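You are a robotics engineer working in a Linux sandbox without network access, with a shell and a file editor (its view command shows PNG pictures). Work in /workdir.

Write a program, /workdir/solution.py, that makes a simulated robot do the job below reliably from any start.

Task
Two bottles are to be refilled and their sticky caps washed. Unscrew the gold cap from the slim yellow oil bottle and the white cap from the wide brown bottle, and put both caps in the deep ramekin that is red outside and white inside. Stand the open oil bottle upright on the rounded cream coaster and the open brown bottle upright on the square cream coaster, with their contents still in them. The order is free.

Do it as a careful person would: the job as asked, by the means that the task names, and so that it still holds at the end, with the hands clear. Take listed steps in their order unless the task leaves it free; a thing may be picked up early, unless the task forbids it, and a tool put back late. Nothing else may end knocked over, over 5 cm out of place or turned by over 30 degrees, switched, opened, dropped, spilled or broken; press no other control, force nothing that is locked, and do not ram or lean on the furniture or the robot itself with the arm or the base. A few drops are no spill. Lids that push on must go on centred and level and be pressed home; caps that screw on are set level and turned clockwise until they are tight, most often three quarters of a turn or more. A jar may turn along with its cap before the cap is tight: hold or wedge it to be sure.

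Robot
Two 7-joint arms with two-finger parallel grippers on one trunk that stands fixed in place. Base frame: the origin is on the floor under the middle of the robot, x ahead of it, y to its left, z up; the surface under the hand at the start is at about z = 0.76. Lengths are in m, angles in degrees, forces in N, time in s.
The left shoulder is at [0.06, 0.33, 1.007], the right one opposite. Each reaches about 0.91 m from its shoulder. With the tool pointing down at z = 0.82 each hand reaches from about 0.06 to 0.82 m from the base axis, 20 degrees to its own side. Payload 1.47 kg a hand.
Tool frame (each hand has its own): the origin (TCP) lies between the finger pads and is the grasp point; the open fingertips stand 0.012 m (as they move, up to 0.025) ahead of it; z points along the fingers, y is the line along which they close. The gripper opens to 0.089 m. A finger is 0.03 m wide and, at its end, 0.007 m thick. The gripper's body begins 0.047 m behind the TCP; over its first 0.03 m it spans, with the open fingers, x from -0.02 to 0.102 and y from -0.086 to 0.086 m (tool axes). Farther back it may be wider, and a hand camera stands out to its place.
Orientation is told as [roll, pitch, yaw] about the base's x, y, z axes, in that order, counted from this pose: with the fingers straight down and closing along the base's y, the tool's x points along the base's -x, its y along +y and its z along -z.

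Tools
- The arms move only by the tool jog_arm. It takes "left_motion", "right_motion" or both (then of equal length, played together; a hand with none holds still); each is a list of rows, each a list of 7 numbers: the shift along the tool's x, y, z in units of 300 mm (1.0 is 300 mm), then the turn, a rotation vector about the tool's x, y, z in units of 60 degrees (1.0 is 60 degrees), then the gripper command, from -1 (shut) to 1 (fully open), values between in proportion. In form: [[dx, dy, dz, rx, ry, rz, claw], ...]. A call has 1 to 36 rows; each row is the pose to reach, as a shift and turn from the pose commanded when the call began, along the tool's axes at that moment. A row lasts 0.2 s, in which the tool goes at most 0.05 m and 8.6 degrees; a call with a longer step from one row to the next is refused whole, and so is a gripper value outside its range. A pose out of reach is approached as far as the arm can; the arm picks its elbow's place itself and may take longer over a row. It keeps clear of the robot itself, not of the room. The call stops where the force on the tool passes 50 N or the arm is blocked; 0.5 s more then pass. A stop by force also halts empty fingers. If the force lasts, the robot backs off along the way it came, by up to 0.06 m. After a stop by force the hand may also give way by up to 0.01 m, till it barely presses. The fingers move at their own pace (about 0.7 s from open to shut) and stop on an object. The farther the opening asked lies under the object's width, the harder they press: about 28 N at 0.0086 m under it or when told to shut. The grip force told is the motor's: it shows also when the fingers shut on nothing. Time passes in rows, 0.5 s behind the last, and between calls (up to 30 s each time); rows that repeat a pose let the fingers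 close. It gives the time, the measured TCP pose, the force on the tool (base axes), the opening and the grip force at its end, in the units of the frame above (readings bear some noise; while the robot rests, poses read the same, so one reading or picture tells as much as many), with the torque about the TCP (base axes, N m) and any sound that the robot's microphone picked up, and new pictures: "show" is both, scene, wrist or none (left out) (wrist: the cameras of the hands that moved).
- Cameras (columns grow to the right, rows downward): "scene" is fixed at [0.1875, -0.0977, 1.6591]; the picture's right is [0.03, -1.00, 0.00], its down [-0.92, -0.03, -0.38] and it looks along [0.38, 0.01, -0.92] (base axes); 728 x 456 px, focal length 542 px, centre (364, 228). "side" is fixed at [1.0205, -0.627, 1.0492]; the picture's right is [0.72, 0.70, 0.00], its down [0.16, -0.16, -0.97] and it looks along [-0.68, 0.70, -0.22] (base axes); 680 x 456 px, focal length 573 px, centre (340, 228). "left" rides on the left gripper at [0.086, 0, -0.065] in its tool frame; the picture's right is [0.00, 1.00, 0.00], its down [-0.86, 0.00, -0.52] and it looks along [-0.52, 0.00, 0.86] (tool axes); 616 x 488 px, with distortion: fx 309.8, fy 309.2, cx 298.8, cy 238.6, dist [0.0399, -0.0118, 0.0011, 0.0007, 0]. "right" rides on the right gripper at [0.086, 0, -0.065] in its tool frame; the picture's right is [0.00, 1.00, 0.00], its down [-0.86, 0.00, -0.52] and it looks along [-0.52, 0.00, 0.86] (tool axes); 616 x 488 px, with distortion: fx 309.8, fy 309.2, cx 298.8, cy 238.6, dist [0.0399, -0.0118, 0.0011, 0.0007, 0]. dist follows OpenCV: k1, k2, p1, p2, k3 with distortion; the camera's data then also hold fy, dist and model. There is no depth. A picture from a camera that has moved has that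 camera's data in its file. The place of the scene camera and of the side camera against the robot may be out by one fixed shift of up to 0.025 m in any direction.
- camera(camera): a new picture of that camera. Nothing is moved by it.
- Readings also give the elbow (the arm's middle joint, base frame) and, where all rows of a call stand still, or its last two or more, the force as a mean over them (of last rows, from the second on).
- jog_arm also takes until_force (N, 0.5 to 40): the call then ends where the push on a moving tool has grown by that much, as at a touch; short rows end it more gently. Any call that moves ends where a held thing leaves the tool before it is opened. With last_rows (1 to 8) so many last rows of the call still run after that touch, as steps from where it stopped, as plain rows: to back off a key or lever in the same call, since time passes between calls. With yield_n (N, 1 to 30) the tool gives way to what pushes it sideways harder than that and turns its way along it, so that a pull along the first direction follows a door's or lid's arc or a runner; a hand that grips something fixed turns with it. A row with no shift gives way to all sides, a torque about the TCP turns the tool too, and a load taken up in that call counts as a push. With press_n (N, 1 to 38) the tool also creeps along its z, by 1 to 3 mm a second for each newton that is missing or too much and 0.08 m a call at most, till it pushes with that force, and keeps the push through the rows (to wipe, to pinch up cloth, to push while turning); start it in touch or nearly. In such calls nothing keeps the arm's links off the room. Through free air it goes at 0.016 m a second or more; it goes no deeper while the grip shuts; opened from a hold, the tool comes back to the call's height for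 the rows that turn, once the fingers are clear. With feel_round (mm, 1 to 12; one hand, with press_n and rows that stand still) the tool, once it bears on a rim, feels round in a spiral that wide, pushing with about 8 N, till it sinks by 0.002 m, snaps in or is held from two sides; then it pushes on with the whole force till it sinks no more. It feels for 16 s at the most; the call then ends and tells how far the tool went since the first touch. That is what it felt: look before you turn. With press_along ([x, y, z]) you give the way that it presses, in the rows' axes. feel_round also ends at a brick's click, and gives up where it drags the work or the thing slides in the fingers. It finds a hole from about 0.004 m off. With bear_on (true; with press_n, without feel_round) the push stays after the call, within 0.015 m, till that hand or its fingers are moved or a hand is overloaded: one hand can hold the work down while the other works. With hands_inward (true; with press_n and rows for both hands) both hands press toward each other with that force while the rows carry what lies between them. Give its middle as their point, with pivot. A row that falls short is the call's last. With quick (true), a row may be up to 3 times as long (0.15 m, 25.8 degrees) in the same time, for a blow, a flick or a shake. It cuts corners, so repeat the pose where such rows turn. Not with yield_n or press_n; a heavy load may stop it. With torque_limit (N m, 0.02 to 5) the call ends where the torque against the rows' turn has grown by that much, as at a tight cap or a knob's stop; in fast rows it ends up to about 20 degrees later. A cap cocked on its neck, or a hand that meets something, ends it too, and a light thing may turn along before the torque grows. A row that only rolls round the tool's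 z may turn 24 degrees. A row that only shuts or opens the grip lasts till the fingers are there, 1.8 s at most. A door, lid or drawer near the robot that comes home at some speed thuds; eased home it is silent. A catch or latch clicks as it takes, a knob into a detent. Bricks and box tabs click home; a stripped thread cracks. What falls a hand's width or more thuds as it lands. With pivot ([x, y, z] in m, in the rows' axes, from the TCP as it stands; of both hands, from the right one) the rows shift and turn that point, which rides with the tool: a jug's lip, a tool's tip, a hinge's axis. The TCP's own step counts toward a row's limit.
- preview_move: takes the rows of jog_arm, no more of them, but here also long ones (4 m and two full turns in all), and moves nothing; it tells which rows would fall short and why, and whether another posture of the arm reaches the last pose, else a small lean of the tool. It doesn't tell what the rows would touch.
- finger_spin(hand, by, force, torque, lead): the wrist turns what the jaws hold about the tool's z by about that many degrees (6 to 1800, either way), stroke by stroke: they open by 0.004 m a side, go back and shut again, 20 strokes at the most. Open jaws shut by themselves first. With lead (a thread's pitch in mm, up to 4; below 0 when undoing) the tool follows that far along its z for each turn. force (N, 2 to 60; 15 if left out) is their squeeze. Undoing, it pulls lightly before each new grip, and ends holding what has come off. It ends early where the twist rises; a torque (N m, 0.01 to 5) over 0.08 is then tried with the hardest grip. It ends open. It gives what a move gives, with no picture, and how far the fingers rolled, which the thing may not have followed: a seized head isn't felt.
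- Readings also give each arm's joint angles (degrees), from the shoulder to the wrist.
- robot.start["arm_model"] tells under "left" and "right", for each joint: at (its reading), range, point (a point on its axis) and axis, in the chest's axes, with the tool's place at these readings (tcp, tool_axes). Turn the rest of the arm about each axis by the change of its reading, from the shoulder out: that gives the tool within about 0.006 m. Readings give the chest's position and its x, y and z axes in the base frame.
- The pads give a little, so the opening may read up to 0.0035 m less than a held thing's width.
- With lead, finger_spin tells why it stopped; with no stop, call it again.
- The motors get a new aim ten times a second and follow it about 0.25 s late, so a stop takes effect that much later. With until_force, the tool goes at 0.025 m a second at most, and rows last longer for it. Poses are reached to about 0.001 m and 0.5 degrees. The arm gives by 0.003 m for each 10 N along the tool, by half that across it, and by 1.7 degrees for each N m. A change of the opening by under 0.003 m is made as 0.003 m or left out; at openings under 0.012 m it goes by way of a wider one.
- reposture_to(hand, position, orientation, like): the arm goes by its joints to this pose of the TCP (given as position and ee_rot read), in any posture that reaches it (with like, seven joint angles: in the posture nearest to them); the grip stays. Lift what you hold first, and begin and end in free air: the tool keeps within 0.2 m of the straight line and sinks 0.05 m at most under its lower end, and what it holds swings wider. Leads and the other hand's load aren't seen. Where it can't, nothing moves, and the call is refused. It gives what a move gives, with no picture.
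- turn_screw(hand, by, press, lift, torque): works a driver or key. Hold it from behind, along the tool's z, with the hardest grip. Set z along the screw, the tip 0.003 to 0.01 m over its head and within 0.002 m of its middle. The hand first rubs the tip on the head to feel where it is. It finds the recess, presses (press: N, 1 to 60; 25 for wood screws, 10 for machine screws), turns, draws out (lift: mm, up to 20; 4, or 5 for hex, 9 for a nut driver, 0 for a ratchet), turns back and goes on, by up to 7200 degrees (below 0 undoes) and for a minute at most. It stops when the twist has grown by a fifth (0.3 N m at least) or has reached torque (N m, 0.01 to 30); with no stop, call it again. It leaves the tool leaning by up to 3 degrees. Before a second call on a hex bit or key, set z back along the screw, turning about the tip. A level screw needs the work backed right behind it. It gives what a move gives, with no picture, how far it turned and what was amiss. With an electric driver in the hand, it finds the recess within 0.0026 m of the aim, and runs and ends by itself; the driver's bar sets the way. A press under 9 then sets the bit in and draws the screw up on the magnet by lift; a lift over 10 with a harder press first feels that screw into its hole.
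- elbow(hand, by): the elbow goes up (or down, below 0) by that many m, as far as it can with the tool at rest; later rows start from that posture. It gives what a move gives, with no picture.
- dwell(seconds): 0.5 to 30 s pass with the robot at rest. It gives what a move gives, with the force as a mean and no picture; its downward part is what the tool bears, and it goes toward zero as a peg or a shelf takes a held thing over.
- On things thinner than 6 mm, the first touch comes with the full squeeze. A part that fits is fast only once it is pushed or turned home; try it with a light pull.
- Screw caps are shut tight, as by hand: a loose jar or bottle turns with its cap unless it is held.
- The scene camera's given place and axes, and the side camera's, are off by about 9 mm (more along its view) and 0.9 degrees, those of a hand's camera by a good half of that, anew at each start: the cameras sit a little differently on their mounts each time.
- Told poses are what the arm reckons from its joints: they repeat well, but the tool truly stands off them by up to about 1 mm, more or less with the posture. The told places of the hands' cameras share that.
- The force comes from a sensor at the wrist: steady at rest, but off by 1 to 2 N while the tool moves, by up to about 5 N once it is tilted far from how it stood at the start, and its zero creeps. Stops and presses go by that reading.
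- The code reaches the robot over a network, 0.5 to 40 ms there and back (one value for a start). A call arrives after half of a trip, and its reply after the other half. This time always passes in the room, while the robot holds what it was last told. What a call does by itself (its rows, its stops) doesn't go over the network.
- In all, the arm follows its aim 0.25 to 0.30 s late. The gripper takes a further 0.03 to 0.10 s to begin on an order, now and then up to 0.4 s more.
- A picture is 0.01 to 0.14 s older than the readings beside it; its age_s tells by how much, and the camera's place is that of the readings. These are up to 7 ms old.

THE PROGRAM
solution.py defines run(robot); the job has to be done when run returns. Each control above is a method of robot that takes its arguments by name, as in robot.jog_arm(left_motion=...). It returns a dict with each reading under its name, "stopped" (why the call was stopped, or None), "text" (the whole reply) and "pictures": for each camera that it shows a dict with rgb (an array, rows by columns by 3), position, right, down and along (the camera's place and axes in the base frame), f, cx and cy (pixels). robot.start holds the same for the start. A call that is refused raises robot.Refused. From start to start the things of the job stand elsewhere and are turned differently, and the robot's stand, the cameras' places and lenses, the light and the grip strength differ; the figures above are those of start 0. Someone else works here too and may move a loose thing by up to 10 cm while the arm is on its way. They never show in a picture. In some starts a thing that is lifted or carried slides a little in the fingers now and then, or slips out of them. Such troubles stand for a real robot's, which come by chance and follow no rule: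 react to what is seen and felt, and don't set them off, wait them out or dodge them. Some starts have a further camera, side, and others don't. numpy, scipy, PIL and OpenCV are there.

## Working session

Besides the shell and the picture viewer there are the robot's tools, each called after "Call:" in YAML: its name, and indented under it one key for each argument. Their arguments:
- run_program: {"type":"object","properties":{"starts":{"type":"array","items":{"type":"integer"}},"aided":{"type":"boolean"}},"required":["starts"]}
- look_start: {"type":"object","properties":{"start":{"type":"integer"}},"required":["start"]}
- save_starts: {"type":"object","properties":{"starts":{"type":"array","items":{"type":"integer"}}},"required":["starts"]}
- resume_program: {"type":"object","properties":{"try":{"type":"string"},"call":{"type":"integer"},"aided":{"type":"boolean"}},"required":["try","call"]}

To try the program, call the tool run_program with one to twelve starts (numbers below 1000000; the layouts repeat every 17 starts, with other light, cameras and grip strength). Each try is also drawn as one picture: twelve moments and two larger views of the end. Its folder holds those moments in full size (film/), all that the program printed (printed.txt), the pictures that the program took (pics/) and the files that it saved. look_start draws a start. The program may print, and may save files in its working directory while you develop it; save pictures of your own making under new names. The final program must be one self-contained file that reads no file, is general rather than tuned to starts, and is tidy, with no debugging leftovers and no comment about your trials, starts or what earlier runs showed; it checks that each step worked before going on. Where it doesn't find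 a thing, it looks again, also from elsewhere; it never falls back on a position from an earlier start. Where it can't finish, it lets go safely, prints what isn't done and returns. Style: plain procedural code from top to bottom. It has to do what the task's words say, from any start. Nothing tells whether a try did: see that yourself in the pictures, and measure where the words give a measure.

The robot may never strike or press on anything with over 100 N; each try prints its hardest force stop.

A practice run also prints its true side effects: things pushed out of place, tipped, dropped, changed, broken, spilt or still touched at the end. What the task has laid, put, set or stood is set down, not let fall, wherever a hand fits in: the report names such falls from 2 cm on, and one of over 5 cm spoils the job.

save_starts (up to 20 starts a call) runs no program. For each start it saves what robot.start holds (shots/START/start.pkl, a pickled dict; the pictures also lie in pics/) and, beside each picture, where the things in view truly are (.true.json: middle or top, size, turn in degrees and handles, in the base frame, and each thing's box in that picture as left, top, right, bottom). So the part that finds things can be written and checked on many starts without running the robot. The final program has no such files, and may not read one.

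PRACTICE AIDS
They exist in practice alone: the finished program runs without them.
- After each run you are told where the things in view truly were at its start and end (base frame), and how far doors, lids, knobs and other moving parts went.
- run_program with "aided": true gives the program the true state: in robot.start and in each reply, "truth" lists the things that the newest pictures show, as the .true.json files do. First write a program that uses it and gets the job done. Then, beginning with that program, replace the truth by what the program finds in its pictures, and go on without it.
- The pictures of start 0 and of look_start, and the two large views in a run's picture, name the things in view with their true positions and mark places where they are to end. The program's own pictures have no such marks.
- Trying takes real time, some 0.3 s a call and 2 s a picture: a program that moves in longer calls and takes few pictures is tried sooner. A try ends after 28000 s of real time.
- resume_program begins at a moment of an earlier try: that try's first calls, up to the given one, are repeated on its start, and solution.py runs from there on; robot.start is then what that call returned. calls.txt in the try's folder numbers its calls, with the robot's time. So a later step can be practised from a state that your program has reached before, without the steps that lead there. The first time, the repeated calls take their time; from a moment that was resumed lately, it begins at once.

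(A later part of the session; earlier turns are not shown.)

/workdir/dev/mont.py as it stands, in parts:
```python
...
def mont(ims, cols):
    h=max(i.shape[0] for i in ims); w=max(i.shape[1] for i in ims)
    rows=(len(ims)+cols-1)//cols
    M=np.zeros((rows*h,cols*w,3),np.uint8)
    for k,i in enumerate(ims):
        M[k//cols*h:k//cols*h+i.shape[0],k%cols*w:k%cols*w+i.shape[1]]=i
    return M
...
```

View /workdir/view/scene0.png

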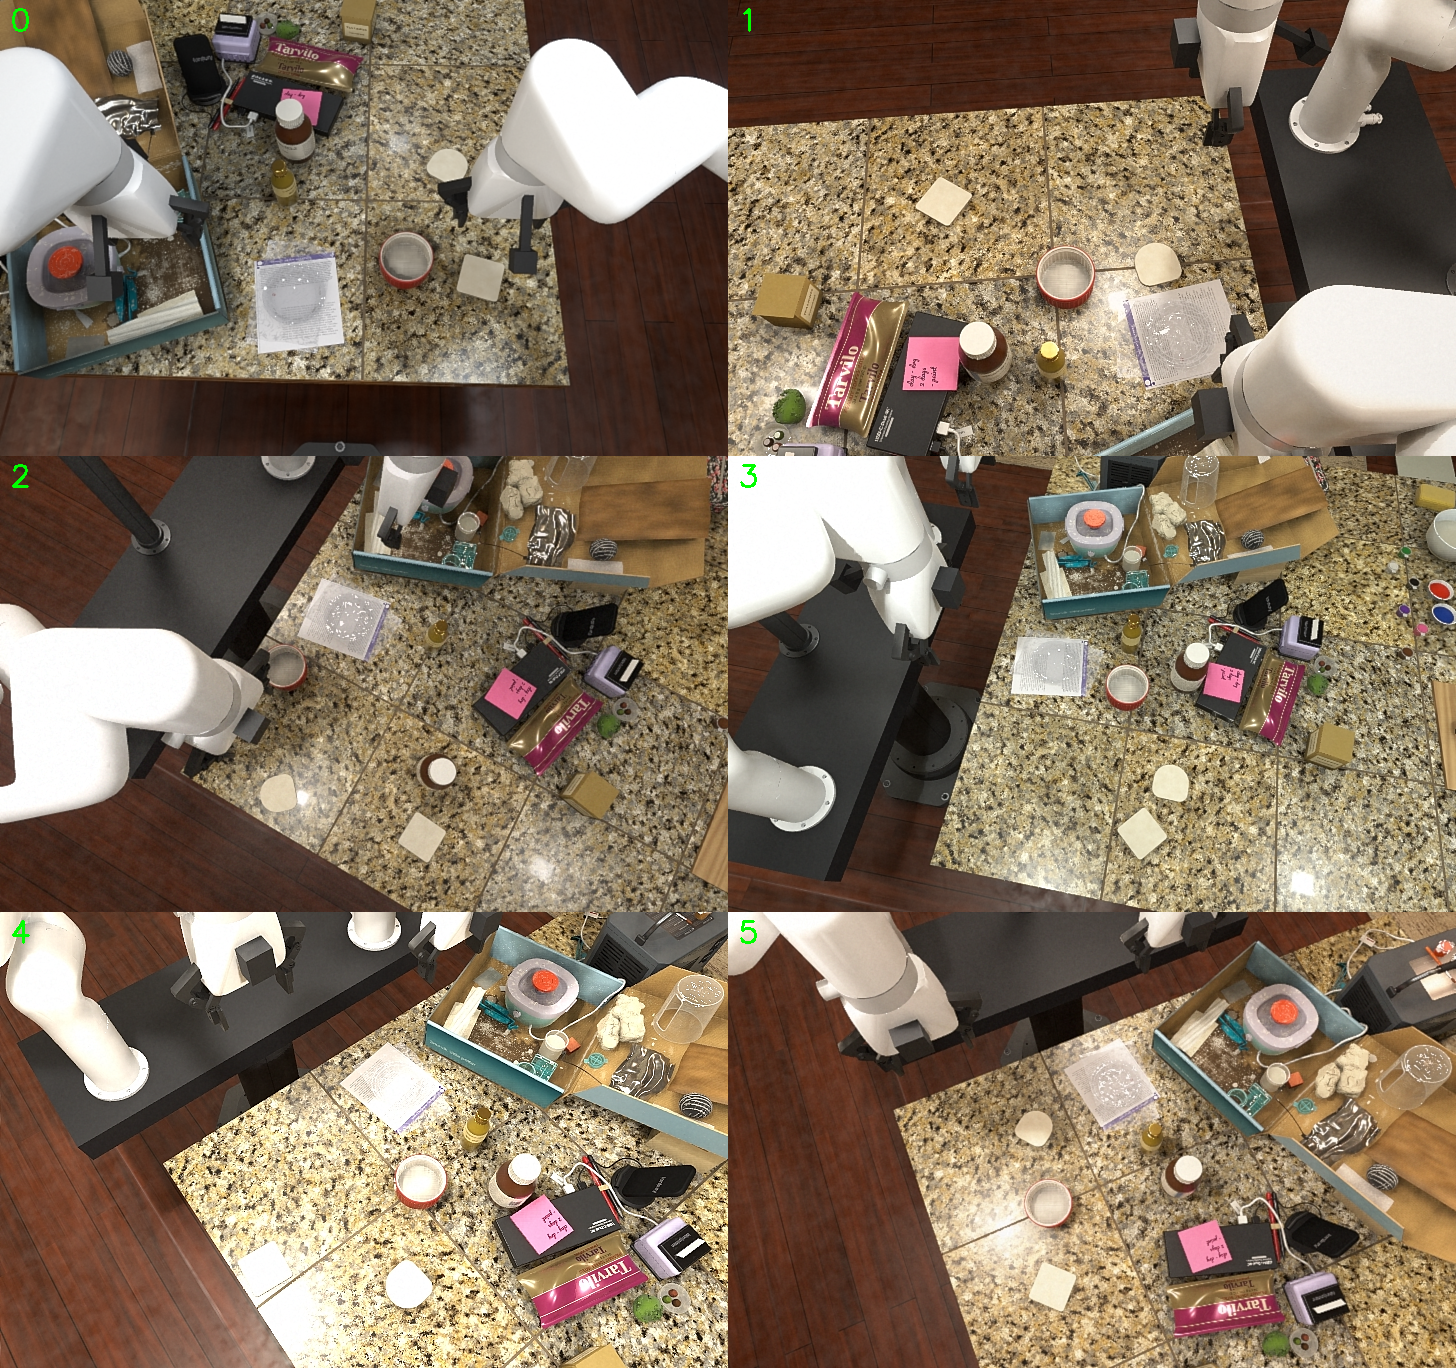

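View /workdir/view/scene1.png

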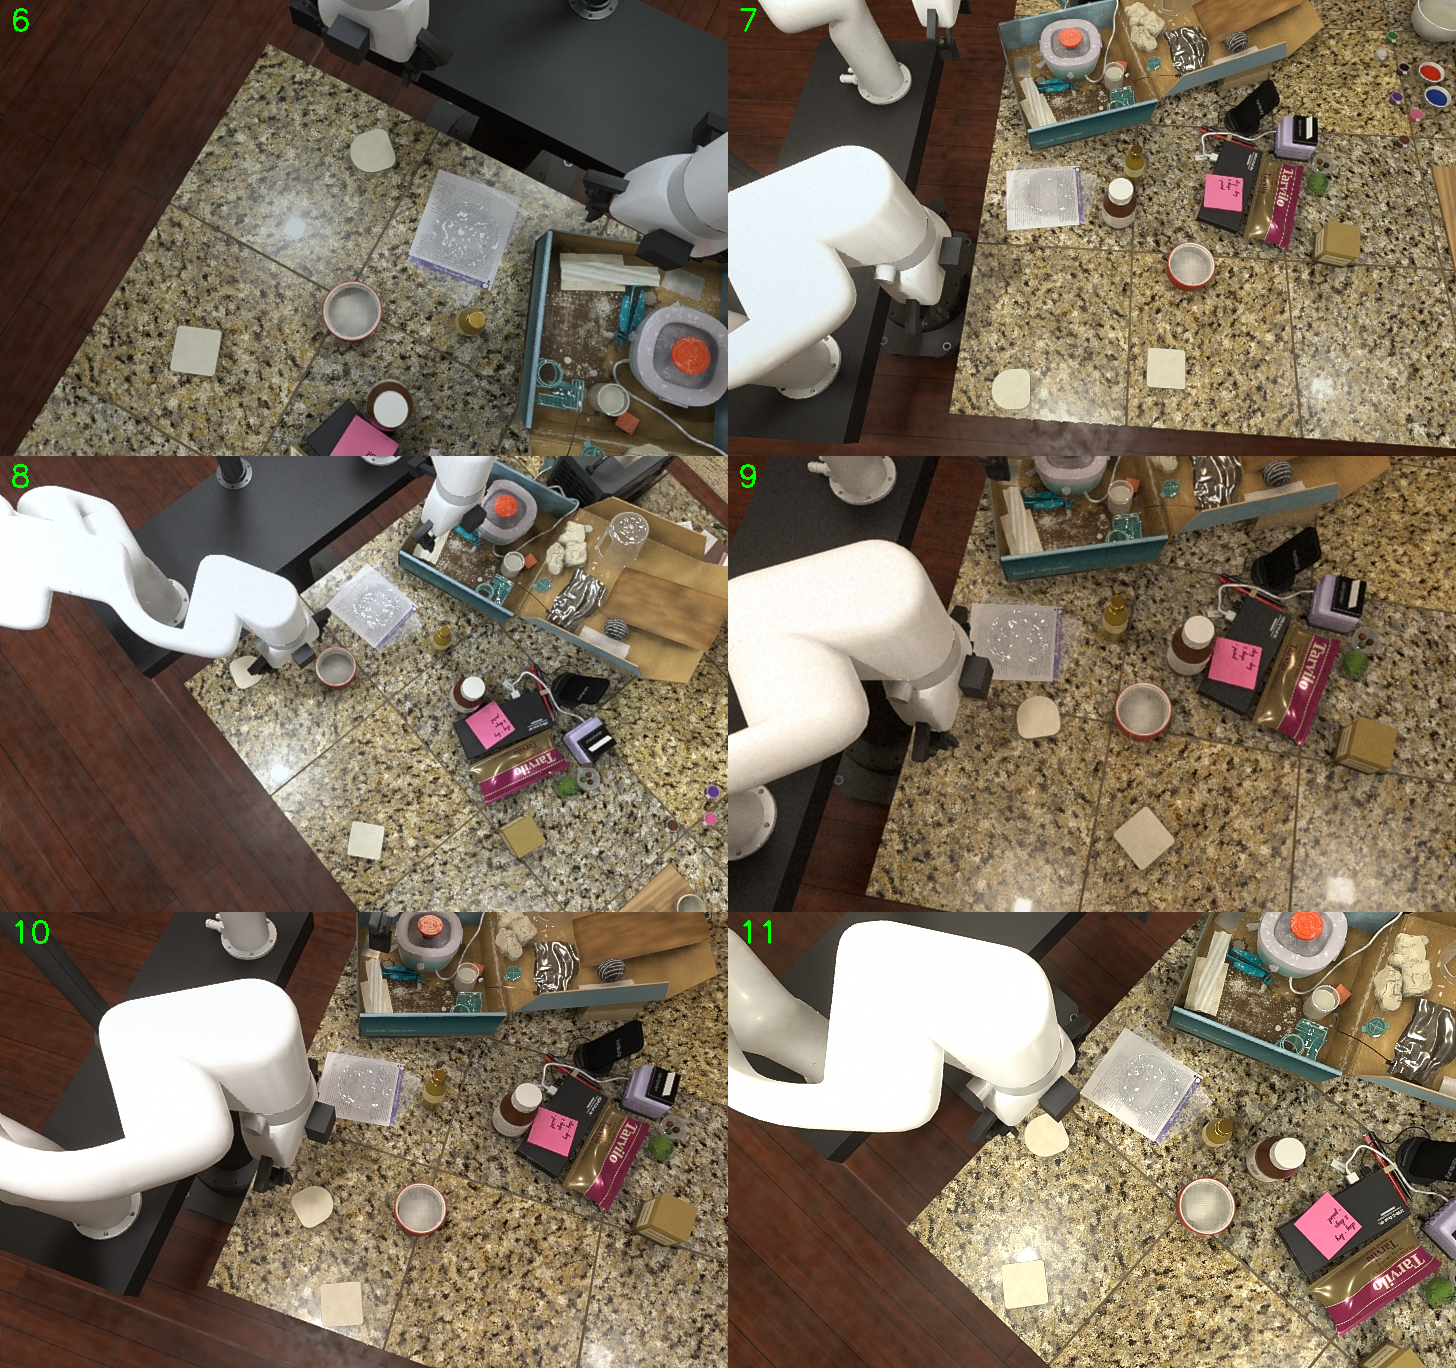

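View /workdir/view/scene2.png

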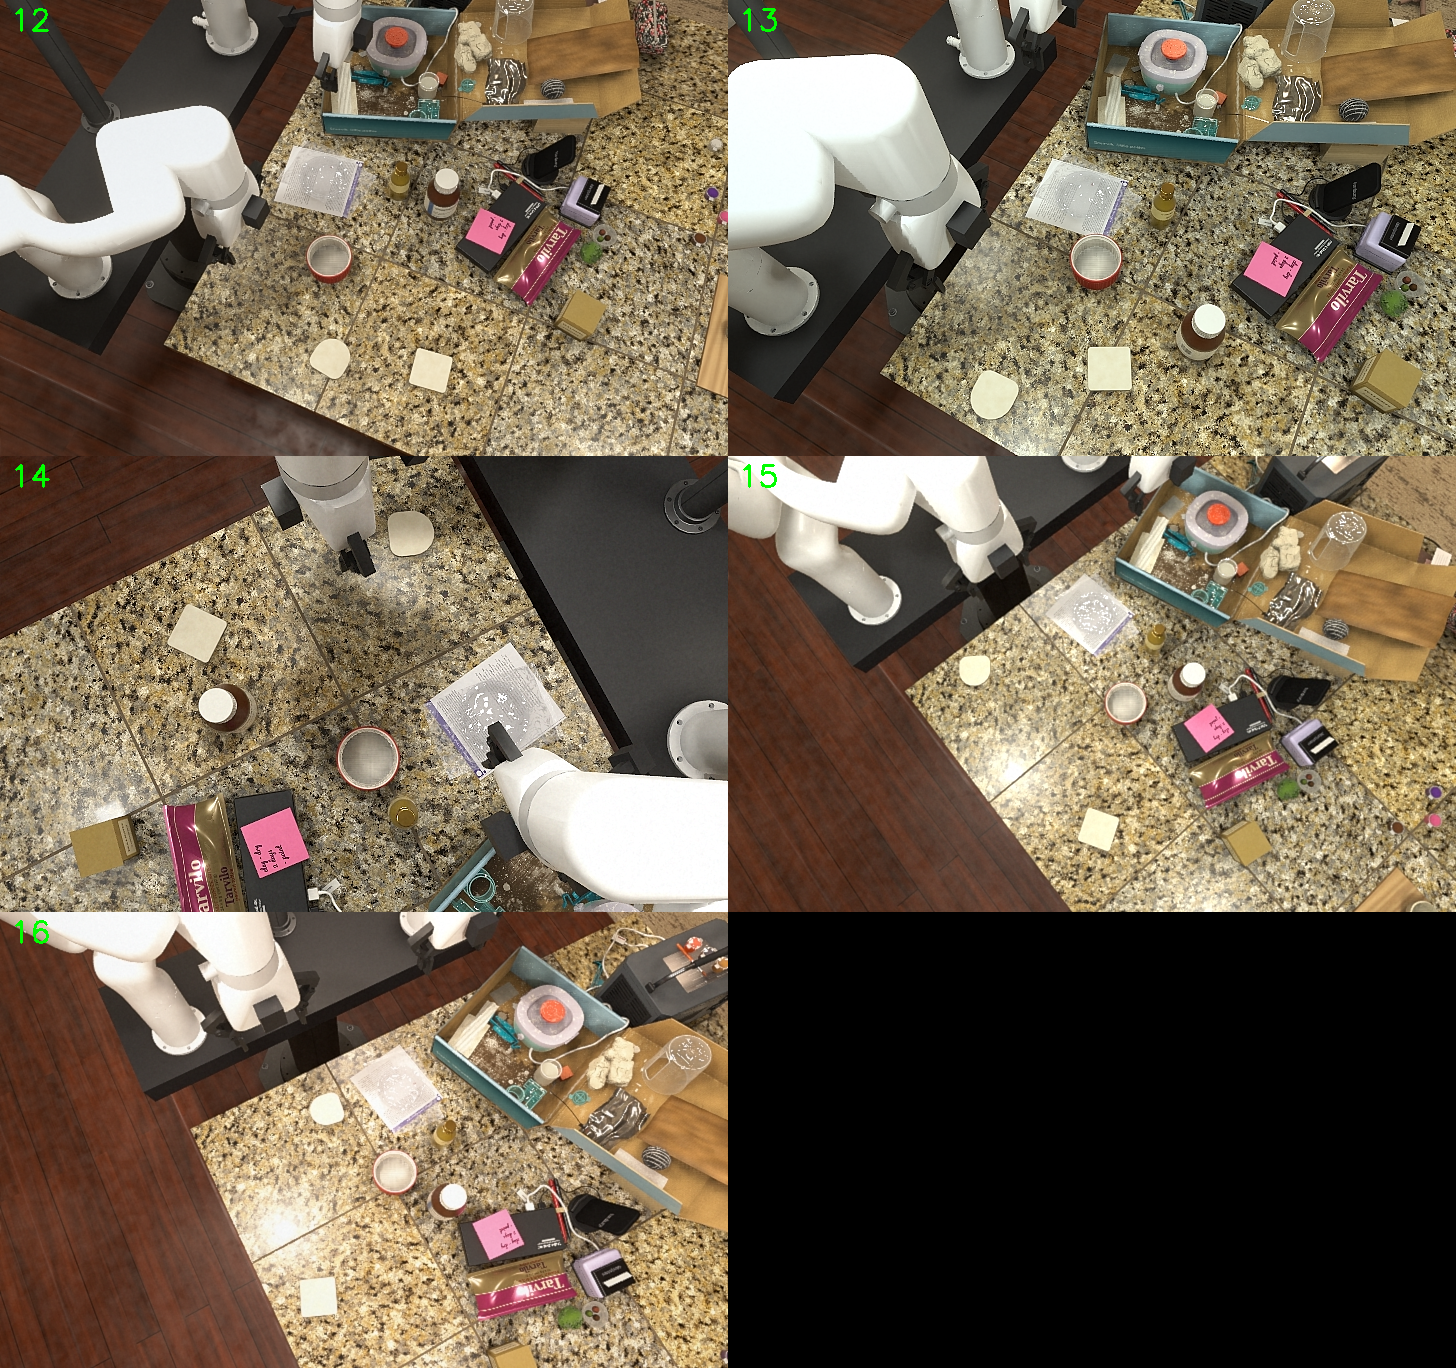

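```bash
cd /workdir; cat > dev/base.py <<'E'
import numpy as np, cv2, pickle
from scipy.spatial.transform import Rotation as Rot
from scipy.optimize import least_squares
R0=np.diag([-1.,1.,-1.])
def rot_of(rpy): return Rot.from_euler('xyz',rpy,degrees=True).as_matrix()@R0
def rpy_of(R): return Rot.from_matrix(R@R0).as_euler('xyz',degrees=True)
def Rz(a): return Rot.from_euler('z',a,degrees=True).as_matrix()
def Ry(a): return Rot.from_euler('y',a,degrees=True).as_matrix()
def orient(az,tilt,spin=0):
    # fingers lean by tilt toward azimuth az; spin 0: camera beneath / behind
    return Rz(az)@Ry(-tilt)@Rz(spin)@R0
class S: pass
def init(robot):
    S.r=robot; S.now=robot.start; S.claw={h:2*robot.start[h+'_width']/0.089-1 for h in('left','right')}
    for h in S.claw: S.claw[h]=min(1,S.claw[h]+0.01)
    S.model=robot.start.get('arm_model')
def pose(h): return np.array(S.now[h+'_position']),rot_of(S.now[h+'_ee_rot'])
def claw_of(w): return float(np.clip(2*w/0.089-1,-1,1))
def rows_to(h,p,R,step=0.04,turn=8,claw=None):
    p0,Ra=pose(h)
    d=Ra.T@(np.array(p)-p0); rv=Rot.from_matrix(Ra.T@R).as_rotvec(degrees=True)
    n=int(max(1,np.ceil(np.linalg.norm(d)/step),np.ceil(np.linalg.norm(rv)/turn)))
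    c=S.claw[h] if claw is None else claw
    return [[*map(float,d*k/n/0.3),*map(float,rv*k/n/60),c] for k in range(1,n+1)]
def move(h,p,R=None,step=0.04,turn=8,width=None,**kw):
    if R is None: R=pose(h)[1]
    if width is not None: S.claw[h]=claw_of(width)
    while True:
        rows=rows_to(h,p,R,step,turn)
        S.now=S.r.jog_arm(**{h+'_motion':rows[:36]},**kw)
        if len(rows)<=36 or S.now['stopped']: break
    q,Q=pose(h)
    print(h,'move',np.round(p,4),'err',np.round(q-p,4),round(np.degrees(Rot.from_matrix(Q.T@R).magnitude()),1),'q',S.now[h+'_joint angles'],'F',S.now[h+'_ft_force'],'stop',S.now['stopped'])
    return S.now
def grip(h,width,n=2):
    S.claw[h]=claw_of(width)
    S.now=S.r.jog_arm(**{h+'_motion':[[0,0,0,0,0,0,S.claw[h]]]*n})
    print(h,'grip',width,S.now[h+'_width'],S.now[h+'_gripper_force'],'F',S.now[h+'_ft_force'],'T',S.now[h+'_wrist_torque'],S.now['stopped'])
    return S.now
def repost(h,p,R,like=None):
    kw={} if like is None else {'like':[float(a) for a in like]}
    S.now=S.r.reposture_to(hand=h,position=[float(a) for a in p],orientation=[float(a) for a in rpy_of(R)],**kw)
    print(h,'repost',np.round(p,3),'q',S.now[h+'_joint angles'],'elbow',S.now[h+'_elbow'],S.now['stopped'],'t',S.now['clock'])
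def cam(c):
    r=S.r.camera(camera=c); return r['pictures'][c]
def fk(m,q,chest=np.array([0,0,1.007])):
    R=np.eye(3); t=np.zeros(3); pts=[]; axes=[]
    for a,p,q0,qq in zip(m['axis'],m['point'],m['at'],q):
        a=np.array(a); a=a/np.linalg.norm(a); p=np.array(p)
        pts.append(R@p+t+chest); axes.append(R@a)
        Q=cv2.Rodrigues(a*np.radians(qq-q0))[0]
        t=R@(p-Q@p)+t; R=R@Q
    return R@np.array(m['tcp'])+t+chest, R@np.array(m['tool_axes']).T, np.array(pts), np.array(axes)
def ik(m,p,R,q0,w=1e-3):
    lo,hi=np.array(m['range']).T
    q0=np.clip(np.array(q0,float),lo+3,hi-3)
    def res(q):
        a,A,_,_=fk(m,q)
        return np.r_[(a-p)*100,Rot.from_matrix(A@R.T).as_rotvec()*30,w*(q-q0)]
    s=least_squares(res,q0,bounds=(lo+2,hi-2))
    return s.x,np.linalg.norm(s.fun[:6])
E
cat > dev/e1.py <<'E'
def run(robot):
    init(robot)
    print(robot.start['truth'] if 'truth' in robot.start else None)
    out={}
    move('left',[0.5,0.12,1.05],orient(0,0))
    # right camera looks level along +y
    R=orient(90,59)
    p=np.array([0.5,-0.12,1.17])
    q,e=ik(S.model['right'],p,R,[0,0,0,90,0,60,150]); print(q,e)
    repost('right',p,R,q)
    print(S.now['text'])
    for k,(yaw,w) in enumerate([(0,0.089),(90,0.089),(90,0.04),(180,0.04),(270,0.03)]):
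        move('left',[0.5,0.12,1.05],orient(yaw,0),width=w)
        grip('left',w)
        out[k]=(cam('right'),dict(S.now))
    r=robot.camera(camera='side'); print(r.keys()); print(r['text'])
    out['side']=(r['pictures']['side'],dict(S.now))
    move('left',[0.4,0.3,1.1],orient(180,0))
    for k,p in enumerate([[0.621,-0.0,0.93],[0.67,-0.02,0.92]]):
        move('right',[p[0],-0.12,1.0],R)
        move('right',p,R)
        out['b%d'%k]=(cam('right'),dict(S.now))
    print(robot.preview_move(right_motion=[[0,0,1.0,0,0,0,1],[0,0,3.0,0,0,0,1]]))
    pickle.dump(out,open('e1.pkl','wb'))
E
cat dev/base.py dev/e1.py > solution.py
python3 - <<'E'
import sys; sys.path.insert(0,'dev')
from base import *
d=pickle.load(open('shots/0/start.pkl','rb'))
m=d['arm_model']['right']
for q0 in ([0,0,0,90,0,60,150],[0,0,0,90,0,60,-150],m['at']):
  for p in ([0.5,-0.12,1.17],[0.621,0,0.93]):
    q,e=ik(m,np.array(p),orient(90,59),q0); print(np.round(q),round(e,3),np.round(fk(m,q)[2][3],3))
for h in('left','right'):
    p,R,pts,ax=fk(d['arm_model'][h],[0]*7); print(np.round(p,4),np.round(R,3),np.round(pts,4),np.round(ax,3),sep='\n')
E
```

```text
[  7.  -8.  -5. 110.  59.  82.  80.] 0.0 [ 0.074 -0.333  1.304]
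[-12.  35.  35.  99.  54.  48.  68.] 0.0 [ 0.264 -0.343  1.223]
[ 173. -114.   -2.  111.  -87.  123. -173.] 8.258 [ 0.347 -0.363  0.936]
[ 18.  74. -31.  31. -90. -83. -98.] 0.008 [ 0.349 -0.267  1.045]
[ 173. -114.   -2.  111.  -87.  123. -173.] 8.258 [ 0.347 -0.363  0.936]
[ 143.  -62. -118.  114.  -90.  -10. -173.] 12.073 [ 0.304 -0.453  1.125]
[-0.041   0.33    1.8893]
[[-1. -0. -0.]
 [ 0. -1. -0.]
 [-0. -0.  1.]]
[[ 0.06    0.33    1.007 ]
 [ 0.06    0.33    1.007 ]
 [ 0.06    0.33    1.3   ]
 [ 0.1125  0.33    1.3   ]
 [ 0.035   0.3299  1.6425]
 [ 0.035   0.3299  1.6425]
 [-0.041   0.33    1.7395]]
[[ 0.  0. -1.]
 [ 0.  1.  0.]
 [ 0. -0. -1.]
 [ 0.  1.  0.]
 [ 0.  0. -1.]
 [ 0.  1.  0.]
 [ 0.  0. -1.]]
[-0.0409 -0.33    1.8892]
[[-1.  0. -0.]
 [-0. -1.  0.]
 [-0.  0.  1.]]
[[ 0.06   -0.33    1.007 ]
 [ 0.06   -0.33    1.007 ]
 [ 0.06   -0.33    1.3   ]
 [ 0.1126 -0.33    1.3   ]
 [ 0.0351 -0.3301  1.6425]
 [ 0.0351 -0.3301  1.6425]
 [-0.0409 -0.3301  1.7394]]
[[ 0.  0.  1.]
 [ 0.  1.  0.]
 [-0. -0.  1.]
 [-0.  1.  0.]
 [-0.  0.  1.]
 [-0.  1.  0.]
 [-0.  0.  1.]]
```

Call:
run_program:
  starts: [0]
  aided: true

```text
start 0: the program ran to its end; ended at 33 s after 26 calls; force stops 0; side effects: none; picture: runs/002_start0/film.png
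truly, at the start (base frame, m): oil bottle middle [0.621, 0.071, 0.816], turned -26.0 degrees; lid middle [0.621, 0.071, 0.868], turned -26.0 degrees; ramekin middle [0.494, -0.141, 0.783], turned -24.0 degrees; vitamin bottle middle [0.722, 0.059, 0.823], turned -96.0 degrees; lid middle [0.722, 0.059, 0.88], turned -96.0 degrees; round clay coaster middle [0.69, -0.223, 0.764], turned -30.0 degrees; square clay coaster middle [0.473, -0.269, 0.764], turned 164.0 degrees; used paper towel middle [0.394, 0.247, 0.765], its own corners [[0.346, 0.277, 0.763], [0.392, 0.19, 0.765], [0.442, 0.216, 0.763], [0.397, 0.304, 0.764]], 100% lying open; wheel speed dial middle [0.462, 0.331, 0.799], turned to 0.0 degrees (shut 0.0, open 180.0); used paper towel middle [0.384, 0.271, 0.77], its own corners [[0.34, 0.333, 0.769], [0.402, 0.195, 0.768], [0.429, 0.209, 0.771], [0.367, 0.347, 0.771]], 90% lying open; wheel head middle [0.458, 0.396, 0.841], turned -90.0 degrees; clear plastic film middle [0.438, 0.051, 0.773], its own corners [[0.354, 0.121, 0.76], [0.341, 0.001, 0.76], [0.522, -0.019, 0.76], [0.536, 0.098, 0.76]], 99% lying open; cardboard box middle [0.476, 0.336, 0.801], turned -71.0 degrees; clay mould tube middle [0.571, 0.245, 0.784], turned -90.0 degrees; clear parts tray middle [0.436, 0.045, 0.769], turned -90.0 degrees; splash pan middle [0.458, 0.396, 0.827], turned -79.0 degrees
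truly, at the end (base frame, m): oil bottle middle [0.621, 0.071, 0.816], turned -26.0 degrees; lid middle [0.621, 0.071, 0.868], turned -26.0 degrees; ramekin middle [0.494, -0.141, 0.783], turned -24.0 degrees; vitamin bottle middle [0.722, 0.059, 0.823], turned -96.0 degrees; lid middle [0.722, 0.059, 0.88], turned -96.0 degrees; round clay coaster middle [0.69, -0.223, 0.764], turned -30.0 degrees; square clay coaster middle [0.473, -0.269, 0.764], turned 164.0 degrees; sticky note pad middle [0.801, 0.06, 0.784], turned -95.0 degrees; laptop docking station middle [0.819, 0.084, 0.771], turned -109.0 degrees; label printer plug middle [0.787, 0.15, 0.772], turned -109.0 degrees; cable tag middle [0.761, 0.156, 0.76], turned -168.0 degrees; charging stand plug middle [0.796, 0.174, 0.772], turned -109.0 degrees; toffee bag middle [0.905, 0.047, 0.785], turned -105.0 degrees; wheel head middle [0.458, 0.396, 0.841], turned -90.0 degrees; clear plastic film middle [0.438, 0.051, 0.773], its own corners [[0.354, 0.121, 0.76], [0.341, 0.001, 0.76], [0.522, -0.019, 0.76], [0.536, 0.098, 0.76]], 99% lying open; clear parts tray middle [0.436, 0.045, 0.769], turned -90.0 degrees
truly, parts that move: wheel speed dial turns from 0 (shut) to 180 (open) degrees: 0 at the start, 0 to 0 on the way, 0 at the end; wheel spindle turns from 0 (shut) to 360 (open) degrees: -0 at the start, -0 to -0 on the way, -0 at the end
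th': [{'name': 'oil bottle', 'centre': [0.621, 0.071, 0.816], 'size': [0.04, 0.04, 0.113], 'yaw': -26.0, 'tilt': 0, 'foot_top_z': [0.76, 0.873]}, {'name': 'lid', 'centre': [0.621, 0.071, 0.868], 'size': [0.024, 0.024, 0.016], 'yaw': -26.0, 'tilt': 0, 'foot_top_z': [0.86, 0.876]}, {'name': 'ramekin', 'centre': [0.494, -0.141, 0.783], 'size': [0.09, 0.088, 0.046], 'yaw': -24.0, 'tilt': 0, 'foot_top_z': [0.76, 0.806]}, {'name': 'vitamin bottle', 'centre': [0.722, 0.059, 0.823], 'size': [0.067, 0.067, 0.126], 'yaw': -96.0, 'tilt': 0, 'foot_top_z': [0.76, 0.886]}, {'name': 'lid', 'centre': [0.722, 0.059, 0.88], 'size': [0.045, 0.045, 0.019], 'yaw': -96.0, 'tilt': 0, 'foot_top_z': [0.87, 0.889]}, {'name': 'round clay coaster', 'centre': [0.69, -0.223, 0.764], 'size': [0.07, 0.07, 0.008], 'yaw': -30.0, 'tilt': 0, 'foot_top_z': [0.76, 0.768]}, {'name': 'square clay coaster', 'centre': [0.473, -0.269, 0.764], 'size': [0.07, 0.07, 0.008], 'yaw': 164.0, 'tilt': 0, 'foot_top_z': [0.76, 0.768]}, {'name': 'sticky note pad', 'centre': [0.801, 0.06, 0.784], 'size': [0.076, 0.076, 0.004], 'yaw': -95.0, 'tilt': 0, 'foot_top_z': [0.782, 0.786]}, {'name': 'laptop docking station', 'centre': [0.819, 0.084, 0.771], 'size': [0.2, 0.086, 0.022], 'yaw': -109.0, 'tilt': 0, 'foot_top_z': [0.76, 0.782]}, {'name': 'label printer plug', 'centre': [0.787, 0.15, 0.772], 'size': [0.016, 0.008, 0.015], 'yaw': -109.0, 'tilt': 90, 'foot_top_z': [0.768, 0.776]}, {'name': 'cable tag', 'centre': [0.761, 0.156, 0.76], 'size': [0.025, 0.012, 0.001], 'yaw': -168.0, 'tilt': 0, 'foot_top_z': [0.76, 0.761]}, {'name': 'charging stand plug', 'centre': [0.796, 0.174, 0.772], 'size': [0.015, 0.008, 0.012], 'yaw': -109.0, 'tilt': 90, 'foot_top_z': [0.768, 0.776]}, {'name': 'toffee bag', 'centre': [0.905, 0.047, 0.785],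 'size': [0.2, 0.088, 0.049], 'yaw': -105.0, 'tilt': 0, 'foot_top_z': [0.76, 0.809]}, {'name': 'wheel head', 'centre': [0.458, 0.396, 0.841], 'size': [0.052, 0.052, 0.017], 'yaw': -90.0, 'tilt': 0, 'foot_top_z': [0.832, 0.85]}, {'name': 'clear plastic film', 'centre': [0.438, 0.051, 0.773], 'corners': [[0.536, 0.098, 0.76], [0.354, 0.121, 0.76], [0.341, 0.001, 0.76], [0.522, -0.019, 0.76]], 'top_z': 0.78, 'own_corners': [[0.354, 0.121, 0.76], [0.341, 0.001, 0.76], [0.522, -0.019, 0.76], [0.536, 0.098, 0.76]], 'lies_open': 0.99}, {'name': 'clear parts tray', 'centre': [0.436, 0.045, 0.769], 'size': [0.104, 0.101, 0.017], 'yaw': -90.0, 'tilt': 0, 'foot_top_z': [0.76, 0.777]}], 'pictures': {}}
```

```bash
cd /workdir; ls runs/002_start0 runs/002_start0/pics; tail -n +2 runs/002_start0/printed.txt | cut -c1-400; cat runs/002_start0/calls.txt | cut -c1-150 | head -8
python3 - <<'E'
import sys; sys.path.insert(0,'dev')
from base import *; from mont import mont
from PIL import Image
import glob
o=pickle.load(open(glob.glob('runs/002_start0/**/e1.pkl',recursive=True)[0],'rb'))
Image.fromarray(mont([o[k][0]['rgb'][::-1,::-1] for k in [0,1,2,3,4,'b0']],3)).save('view/a.png')
E
```

```text
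runs/002_start0:
calls.txt
e1.pkl
film
film.png
pics
printed.txt
solution.py

runs/002_start0/pics:
000_left.json
000_left.png
000_right.json
000_right.png
000_scene.json
000_scene.png
000_side.json
000_side.png
006_right.json
006_right.png
010_right.json
010_right.png
013_right.json
013_right.png
017_right.json
017_right.png
020_right.json
020_right.png
021_side.json
021_side.png
026_right.json
026_right.png
030_right.json
030_right.png
left move [0.5  0.12 1.05] err [ 0.0005 -0.0003 -0.0007] 0.2 q [39.8, 1.9, -14.6, 101.2, 0.5, 77.1, -154.8] F [0.0, 0.0, -0.2] stop None
[  6.83805932  -7.50847524  -5.4883639  109.6218944   59.0657757
  82.47097126  80.31470179] 0.00028714657383269876
right repost [ 0.5  -0.12  1.17] q [10.5, -7.4, -8.9, 109.4, 58.5, 82.3, 80.6] elbow [0.075, -0.335, 1.304] None t 6.7
clock: 6.7
left_position: [0.5002, 0.1199, 1.0497]
left_ee_rot: [0.0, 0.1, 0.1]
left_ft_force: [0.2, -0.1, 0.3]
left_wrist_torque: [0.01, 0.02, 0.0]
left_width: 0.0887
left_gripper_force: 0.0
left_joint angles: [39.8, 1.7, -14.6, 101.4, 0.5, 77.0, -154.8]
left_elbow: [0.1139, 0.302, 1.2982]
right_position: [0.5001, -0.12, 1.1699]
right_ee_rot: [0.1, -58.8, 90.1]
right_ft_force: [-0.5, -0.3, -0.5]
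right_wrist_torque: [0.07, -0.04, -0.05]
right_width: 0.0887
right_gripper_force: 0.2
right_joint angles: [10.5, -7.4, -8.9, 109.4, 58.5, 82.3, 80.6]
right_elbow: [0.075, -0.335, 1.304]
chest position: [-0.0001, -0.0001, 1.0071]
chest axes: [[1.0, 0.0, 0.0], [0.0, 1.0, 0.0], [0.0, 0.0, 1.0]]
left move [0.5  0.12 1.05] err [ 0.0001 -0.0001  0.0007] 0.1 q [39.8, 1.7, -14.6, 101.2, 0.5, 77.2, -154.8] F [0.1, 0.1, 0.3] stop None
left grip 0.089 0.0887 0.0 F [0.1, 0.0, 0.2] T [-0.01, 0.01, 0.0] None
left move [0.5  0.12 1.05] err [-0.0003  0.0001  0.0003] 0.3 q [38.9, 1.4, -13.5, 101.7, 0.2, 76.8, -64.9] F [0.1, 0.1, 0.2] stop None
left grip 0.089 0.0887 0.1 F [0.2, 0.0, 0.3] T [0.01, 0.03, 0.0] None
left move [0.5  0.12 1.05] err [ 0.      0.0002 -0.0007] 0.3 q [38.9, 1.4, -13.5, 101.9, 0.2, 76.6, -64.5] F [0.4, -0.1, 0.2] stop None
left grip 0.04 0.0397 0.1 F [0.3, -0.3, 0.2] T [0.04, 0.04, 0.01] None
left move [0.5  0.12 1.05] err [ 0.0001 -0.0004 -0.0001] 0.2 q [38.1, 1.8, -12.8, 101.2, 0.5, 77.2, 25.1] F [0.1, 0.0, 0.2] stop None
left grip 0.04 0.0397 0.0 F [0.0, -0.2, 0.3] T [0.03, -0.01, 0.01] None
left move [0.5  0.12 1.05] err [0.0004 0.0008 0.    ] 0.2 q [37.4, 1.5, -12.2, 101.5, 0.4, 76.9, 115.4] F [0.1, 0.0, 0.2] stop None
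left grip 0.03 0.0296 0.1 F [0.1, 0.0, 0.2] T [0.0, 0.01, 0.01] None
dict_keys(['stopped', 'text', 'taken', 'truth', 'pictures'])
taken
left move [0.4 0.3 1.1] err [-0.0006 -0.0009  0.0004] 0.3 q [45.1, -31.1, -28.6, 119.6, -14.6, 88.5, 20.3] F [0.2, -0.6, 0.1] stop None
right move [ 0.621 -0.12   1.   ] err [ 0.0002  0.     -0.0003] 0.3 q [5.4, 21.9, -4.5, 98.2, 64.9, 74.9, 63.6] F [-0.5, -0.1, 0.0] stop None
right move [ 0.621 -0.     0.93 ] err [ 0.0004 -0.0007 -0.0001] 0.4 q [14.3, 30.0, 1.5, 97.3, 71.2, 59.4, 62.3] F [-0.3, -0.1, -0.1] stop None
right move [ 0.67 -0.12  1.  ] err [-0.0002  0.0003 -0.0008] 0.3 q [3.5, 31.7, -3.0, 84.0, 63.5, 77.4, 67.8] F [-0.4, 0.0, 0.0] stop None
right move [ 0.67 -0.02  0.92] err [ 0.0006 -0.0002  0.0002] 0.3 q [11.2, 39.2, 1.2, 84.5, 67.7, 63.7, 64.7] F [-0.4, -0.2, -0.1] stop None
{'stopped': None, 'text': 'right hand would fall short: row 1, 2 (row 1: the arm is stretched; short by 0.006 m and 0.0 degrees; no clear posture reaches the last pose from here)', 'right hand would fall short': 'row 1, 2 (row 1: the arm is stretched; short by 0.006 m and 0.0 degrees; no clear posture reaches the last pose from here)', 'truth': [{'name': 'oil bottle', 'centre': [0.621, 0.071, 0.81
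1 1.5 s jog_arm
2 6.7 s reposture_to
3 7.5 s jog_arm
4 8.5 s jog_arm
5 8.5 s camera
6 11.5 s jog_arm
7 12.4 s jog_arm
8 12.4 s camera
```

View /workdir/view/a.png

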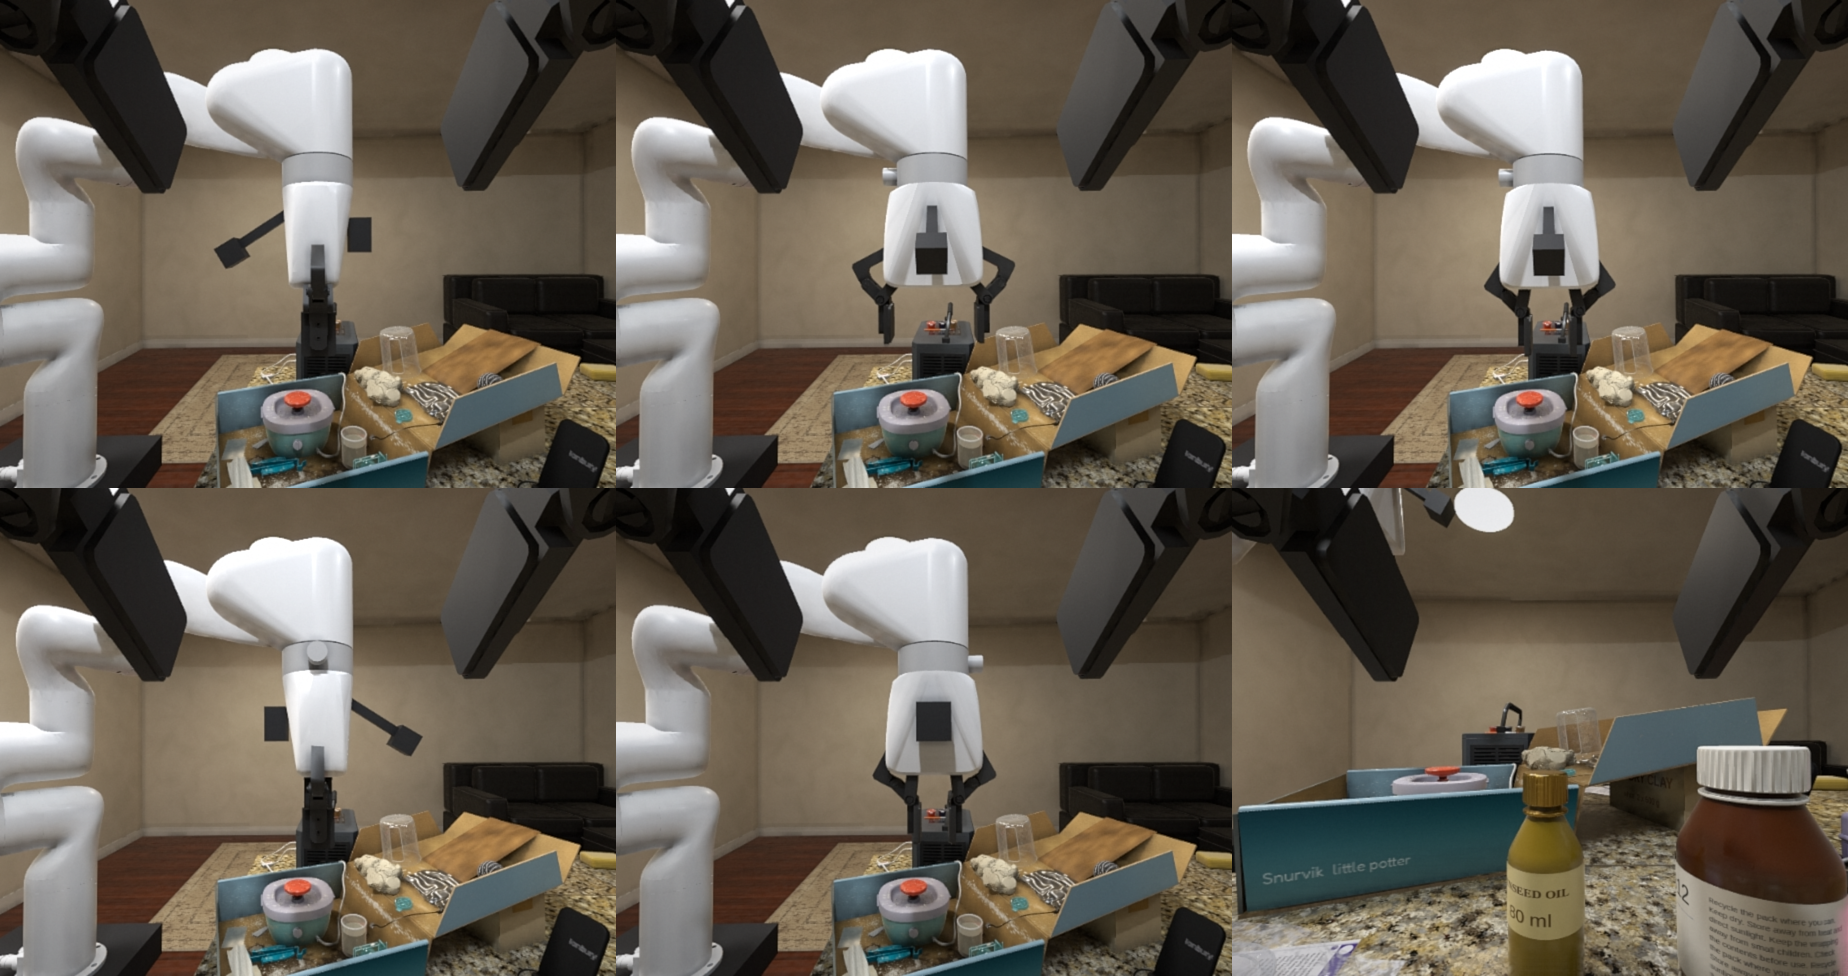

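```bash
cd /workdir; cat >> dev/base.py <<'E'
def project(pic,P):
    d=np.asarray(P,float)-pic['position']
    z=d@pic['along']; z=np.maximum(z,1e-6); x=d@pic['right']/z; y=d@pic['down']/z
    if 'dist' in pic:
        k1,k2,p1,p2,k3=pic['dist']; r2=np.minimum(x*x+y*y,2.5); g=1+k1*r2+k2*r2*r2
        x,y=x*g+2*p1*x*y+p2*(r2+2*x*x),y*g+p1*(r2+2*y*y)+2*p2*x*y
    return np.stack([pic['f']*x+pic['cx'],pic.get('fy',pic['f'])*y+pic['cy']],-1)
def rectify(pic,o,u,v,ur,vr,res,grid=0.01):
    U,V=np.meshgrid(np.arange(ur[0],ur[1],res),np.arange(vr[1],vr[0],-res))
    P=np.array(o)+U[...,None]*np.array(u)+V[...,None]*np.array(v)
    m=project(pic,P).astype(np.float32)
    im=cv2.remap(pic['rgb'],m[...,0],m[...,1],cv2.INTER_CUBIC)
    if grid:
        ov=im.copy()
        for a in np.arange(np.ceil(ur[0]/grid),ur[1]/grid):
            c=int(round((a*grid-ur[0])/res)); cv2.line(ov,(c,0),(c,9999),(0,255,0) if a%5==0 else (0,150,255),1)
        for a in np.arange(np.ceil(vr[0]/grid),vr[1]/grid):
            c=int(round((vr[1]-a*grid)/res)); cv2.line(ov,(0,c),(9999,c),(0,255,0) if a%5==0 else (0,150,255),1)
        im=cv2.addWeighted(im,0.7,ov,0.3,0)
        for a in np.arange(np.ceil(ur[0]/grid),ur[1]/grid):
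            if a%5==0: cv2.putText(im,'%d'%round(a*grid*1000),(int((a*grid-ur[0])/res),12),0,0.4,(255,255,0))
        for a in np.arange(np.ceil(vr[0]/grid),vr[1]/grid):
            if a%5==0: cv2.putText(im,'%d'%round(a*grid*1000),(0,int((vr[1]-a*grid)/res)),0,0.4,(255,255,0))
    return im
E
python3 - <<'E'
import sys; sys.path.insert(0,'dev')
from base import *; from mont import mont
from PIL import Image
o=pickle.load(open('runs/002_start0/e1.pkl','rb'))
ims=[rectify(o[k][0],o[k][1]['left_position'],[1,0,0],[0,0,1],(-0.12,0.1),(-0.04,0.3),0.0005) for k in [0,1,2]]
ims.append(rectify(o['b0'][0],[0.621,0.071,0.76],[1,0,0],[0,0,1],(-0.04,0.04),(-0.01,0.14),0.00025))
v=np.array([0.722,0.059,0])-o['b1'][0]['position']; v[2]=0; v/=np.linalg.norm(v)
ims.append(rectify(o['b1'][0],[0.722,0.059,0.76],[v[1],-v[0],0],[0,0,1],(-0.05,0.05),(-0.01,0.14),0.00025))
ims=[np.pad(i,((0,681-i.shape[0]),(0,0),(0,0))) for i in ims]
ims=[np.uint8(255*(i/255)**0.6) for i in ims]
Image.fromarray(np.hstack(ims)).save('view/a.png')
E
```

```text
(no output)
```

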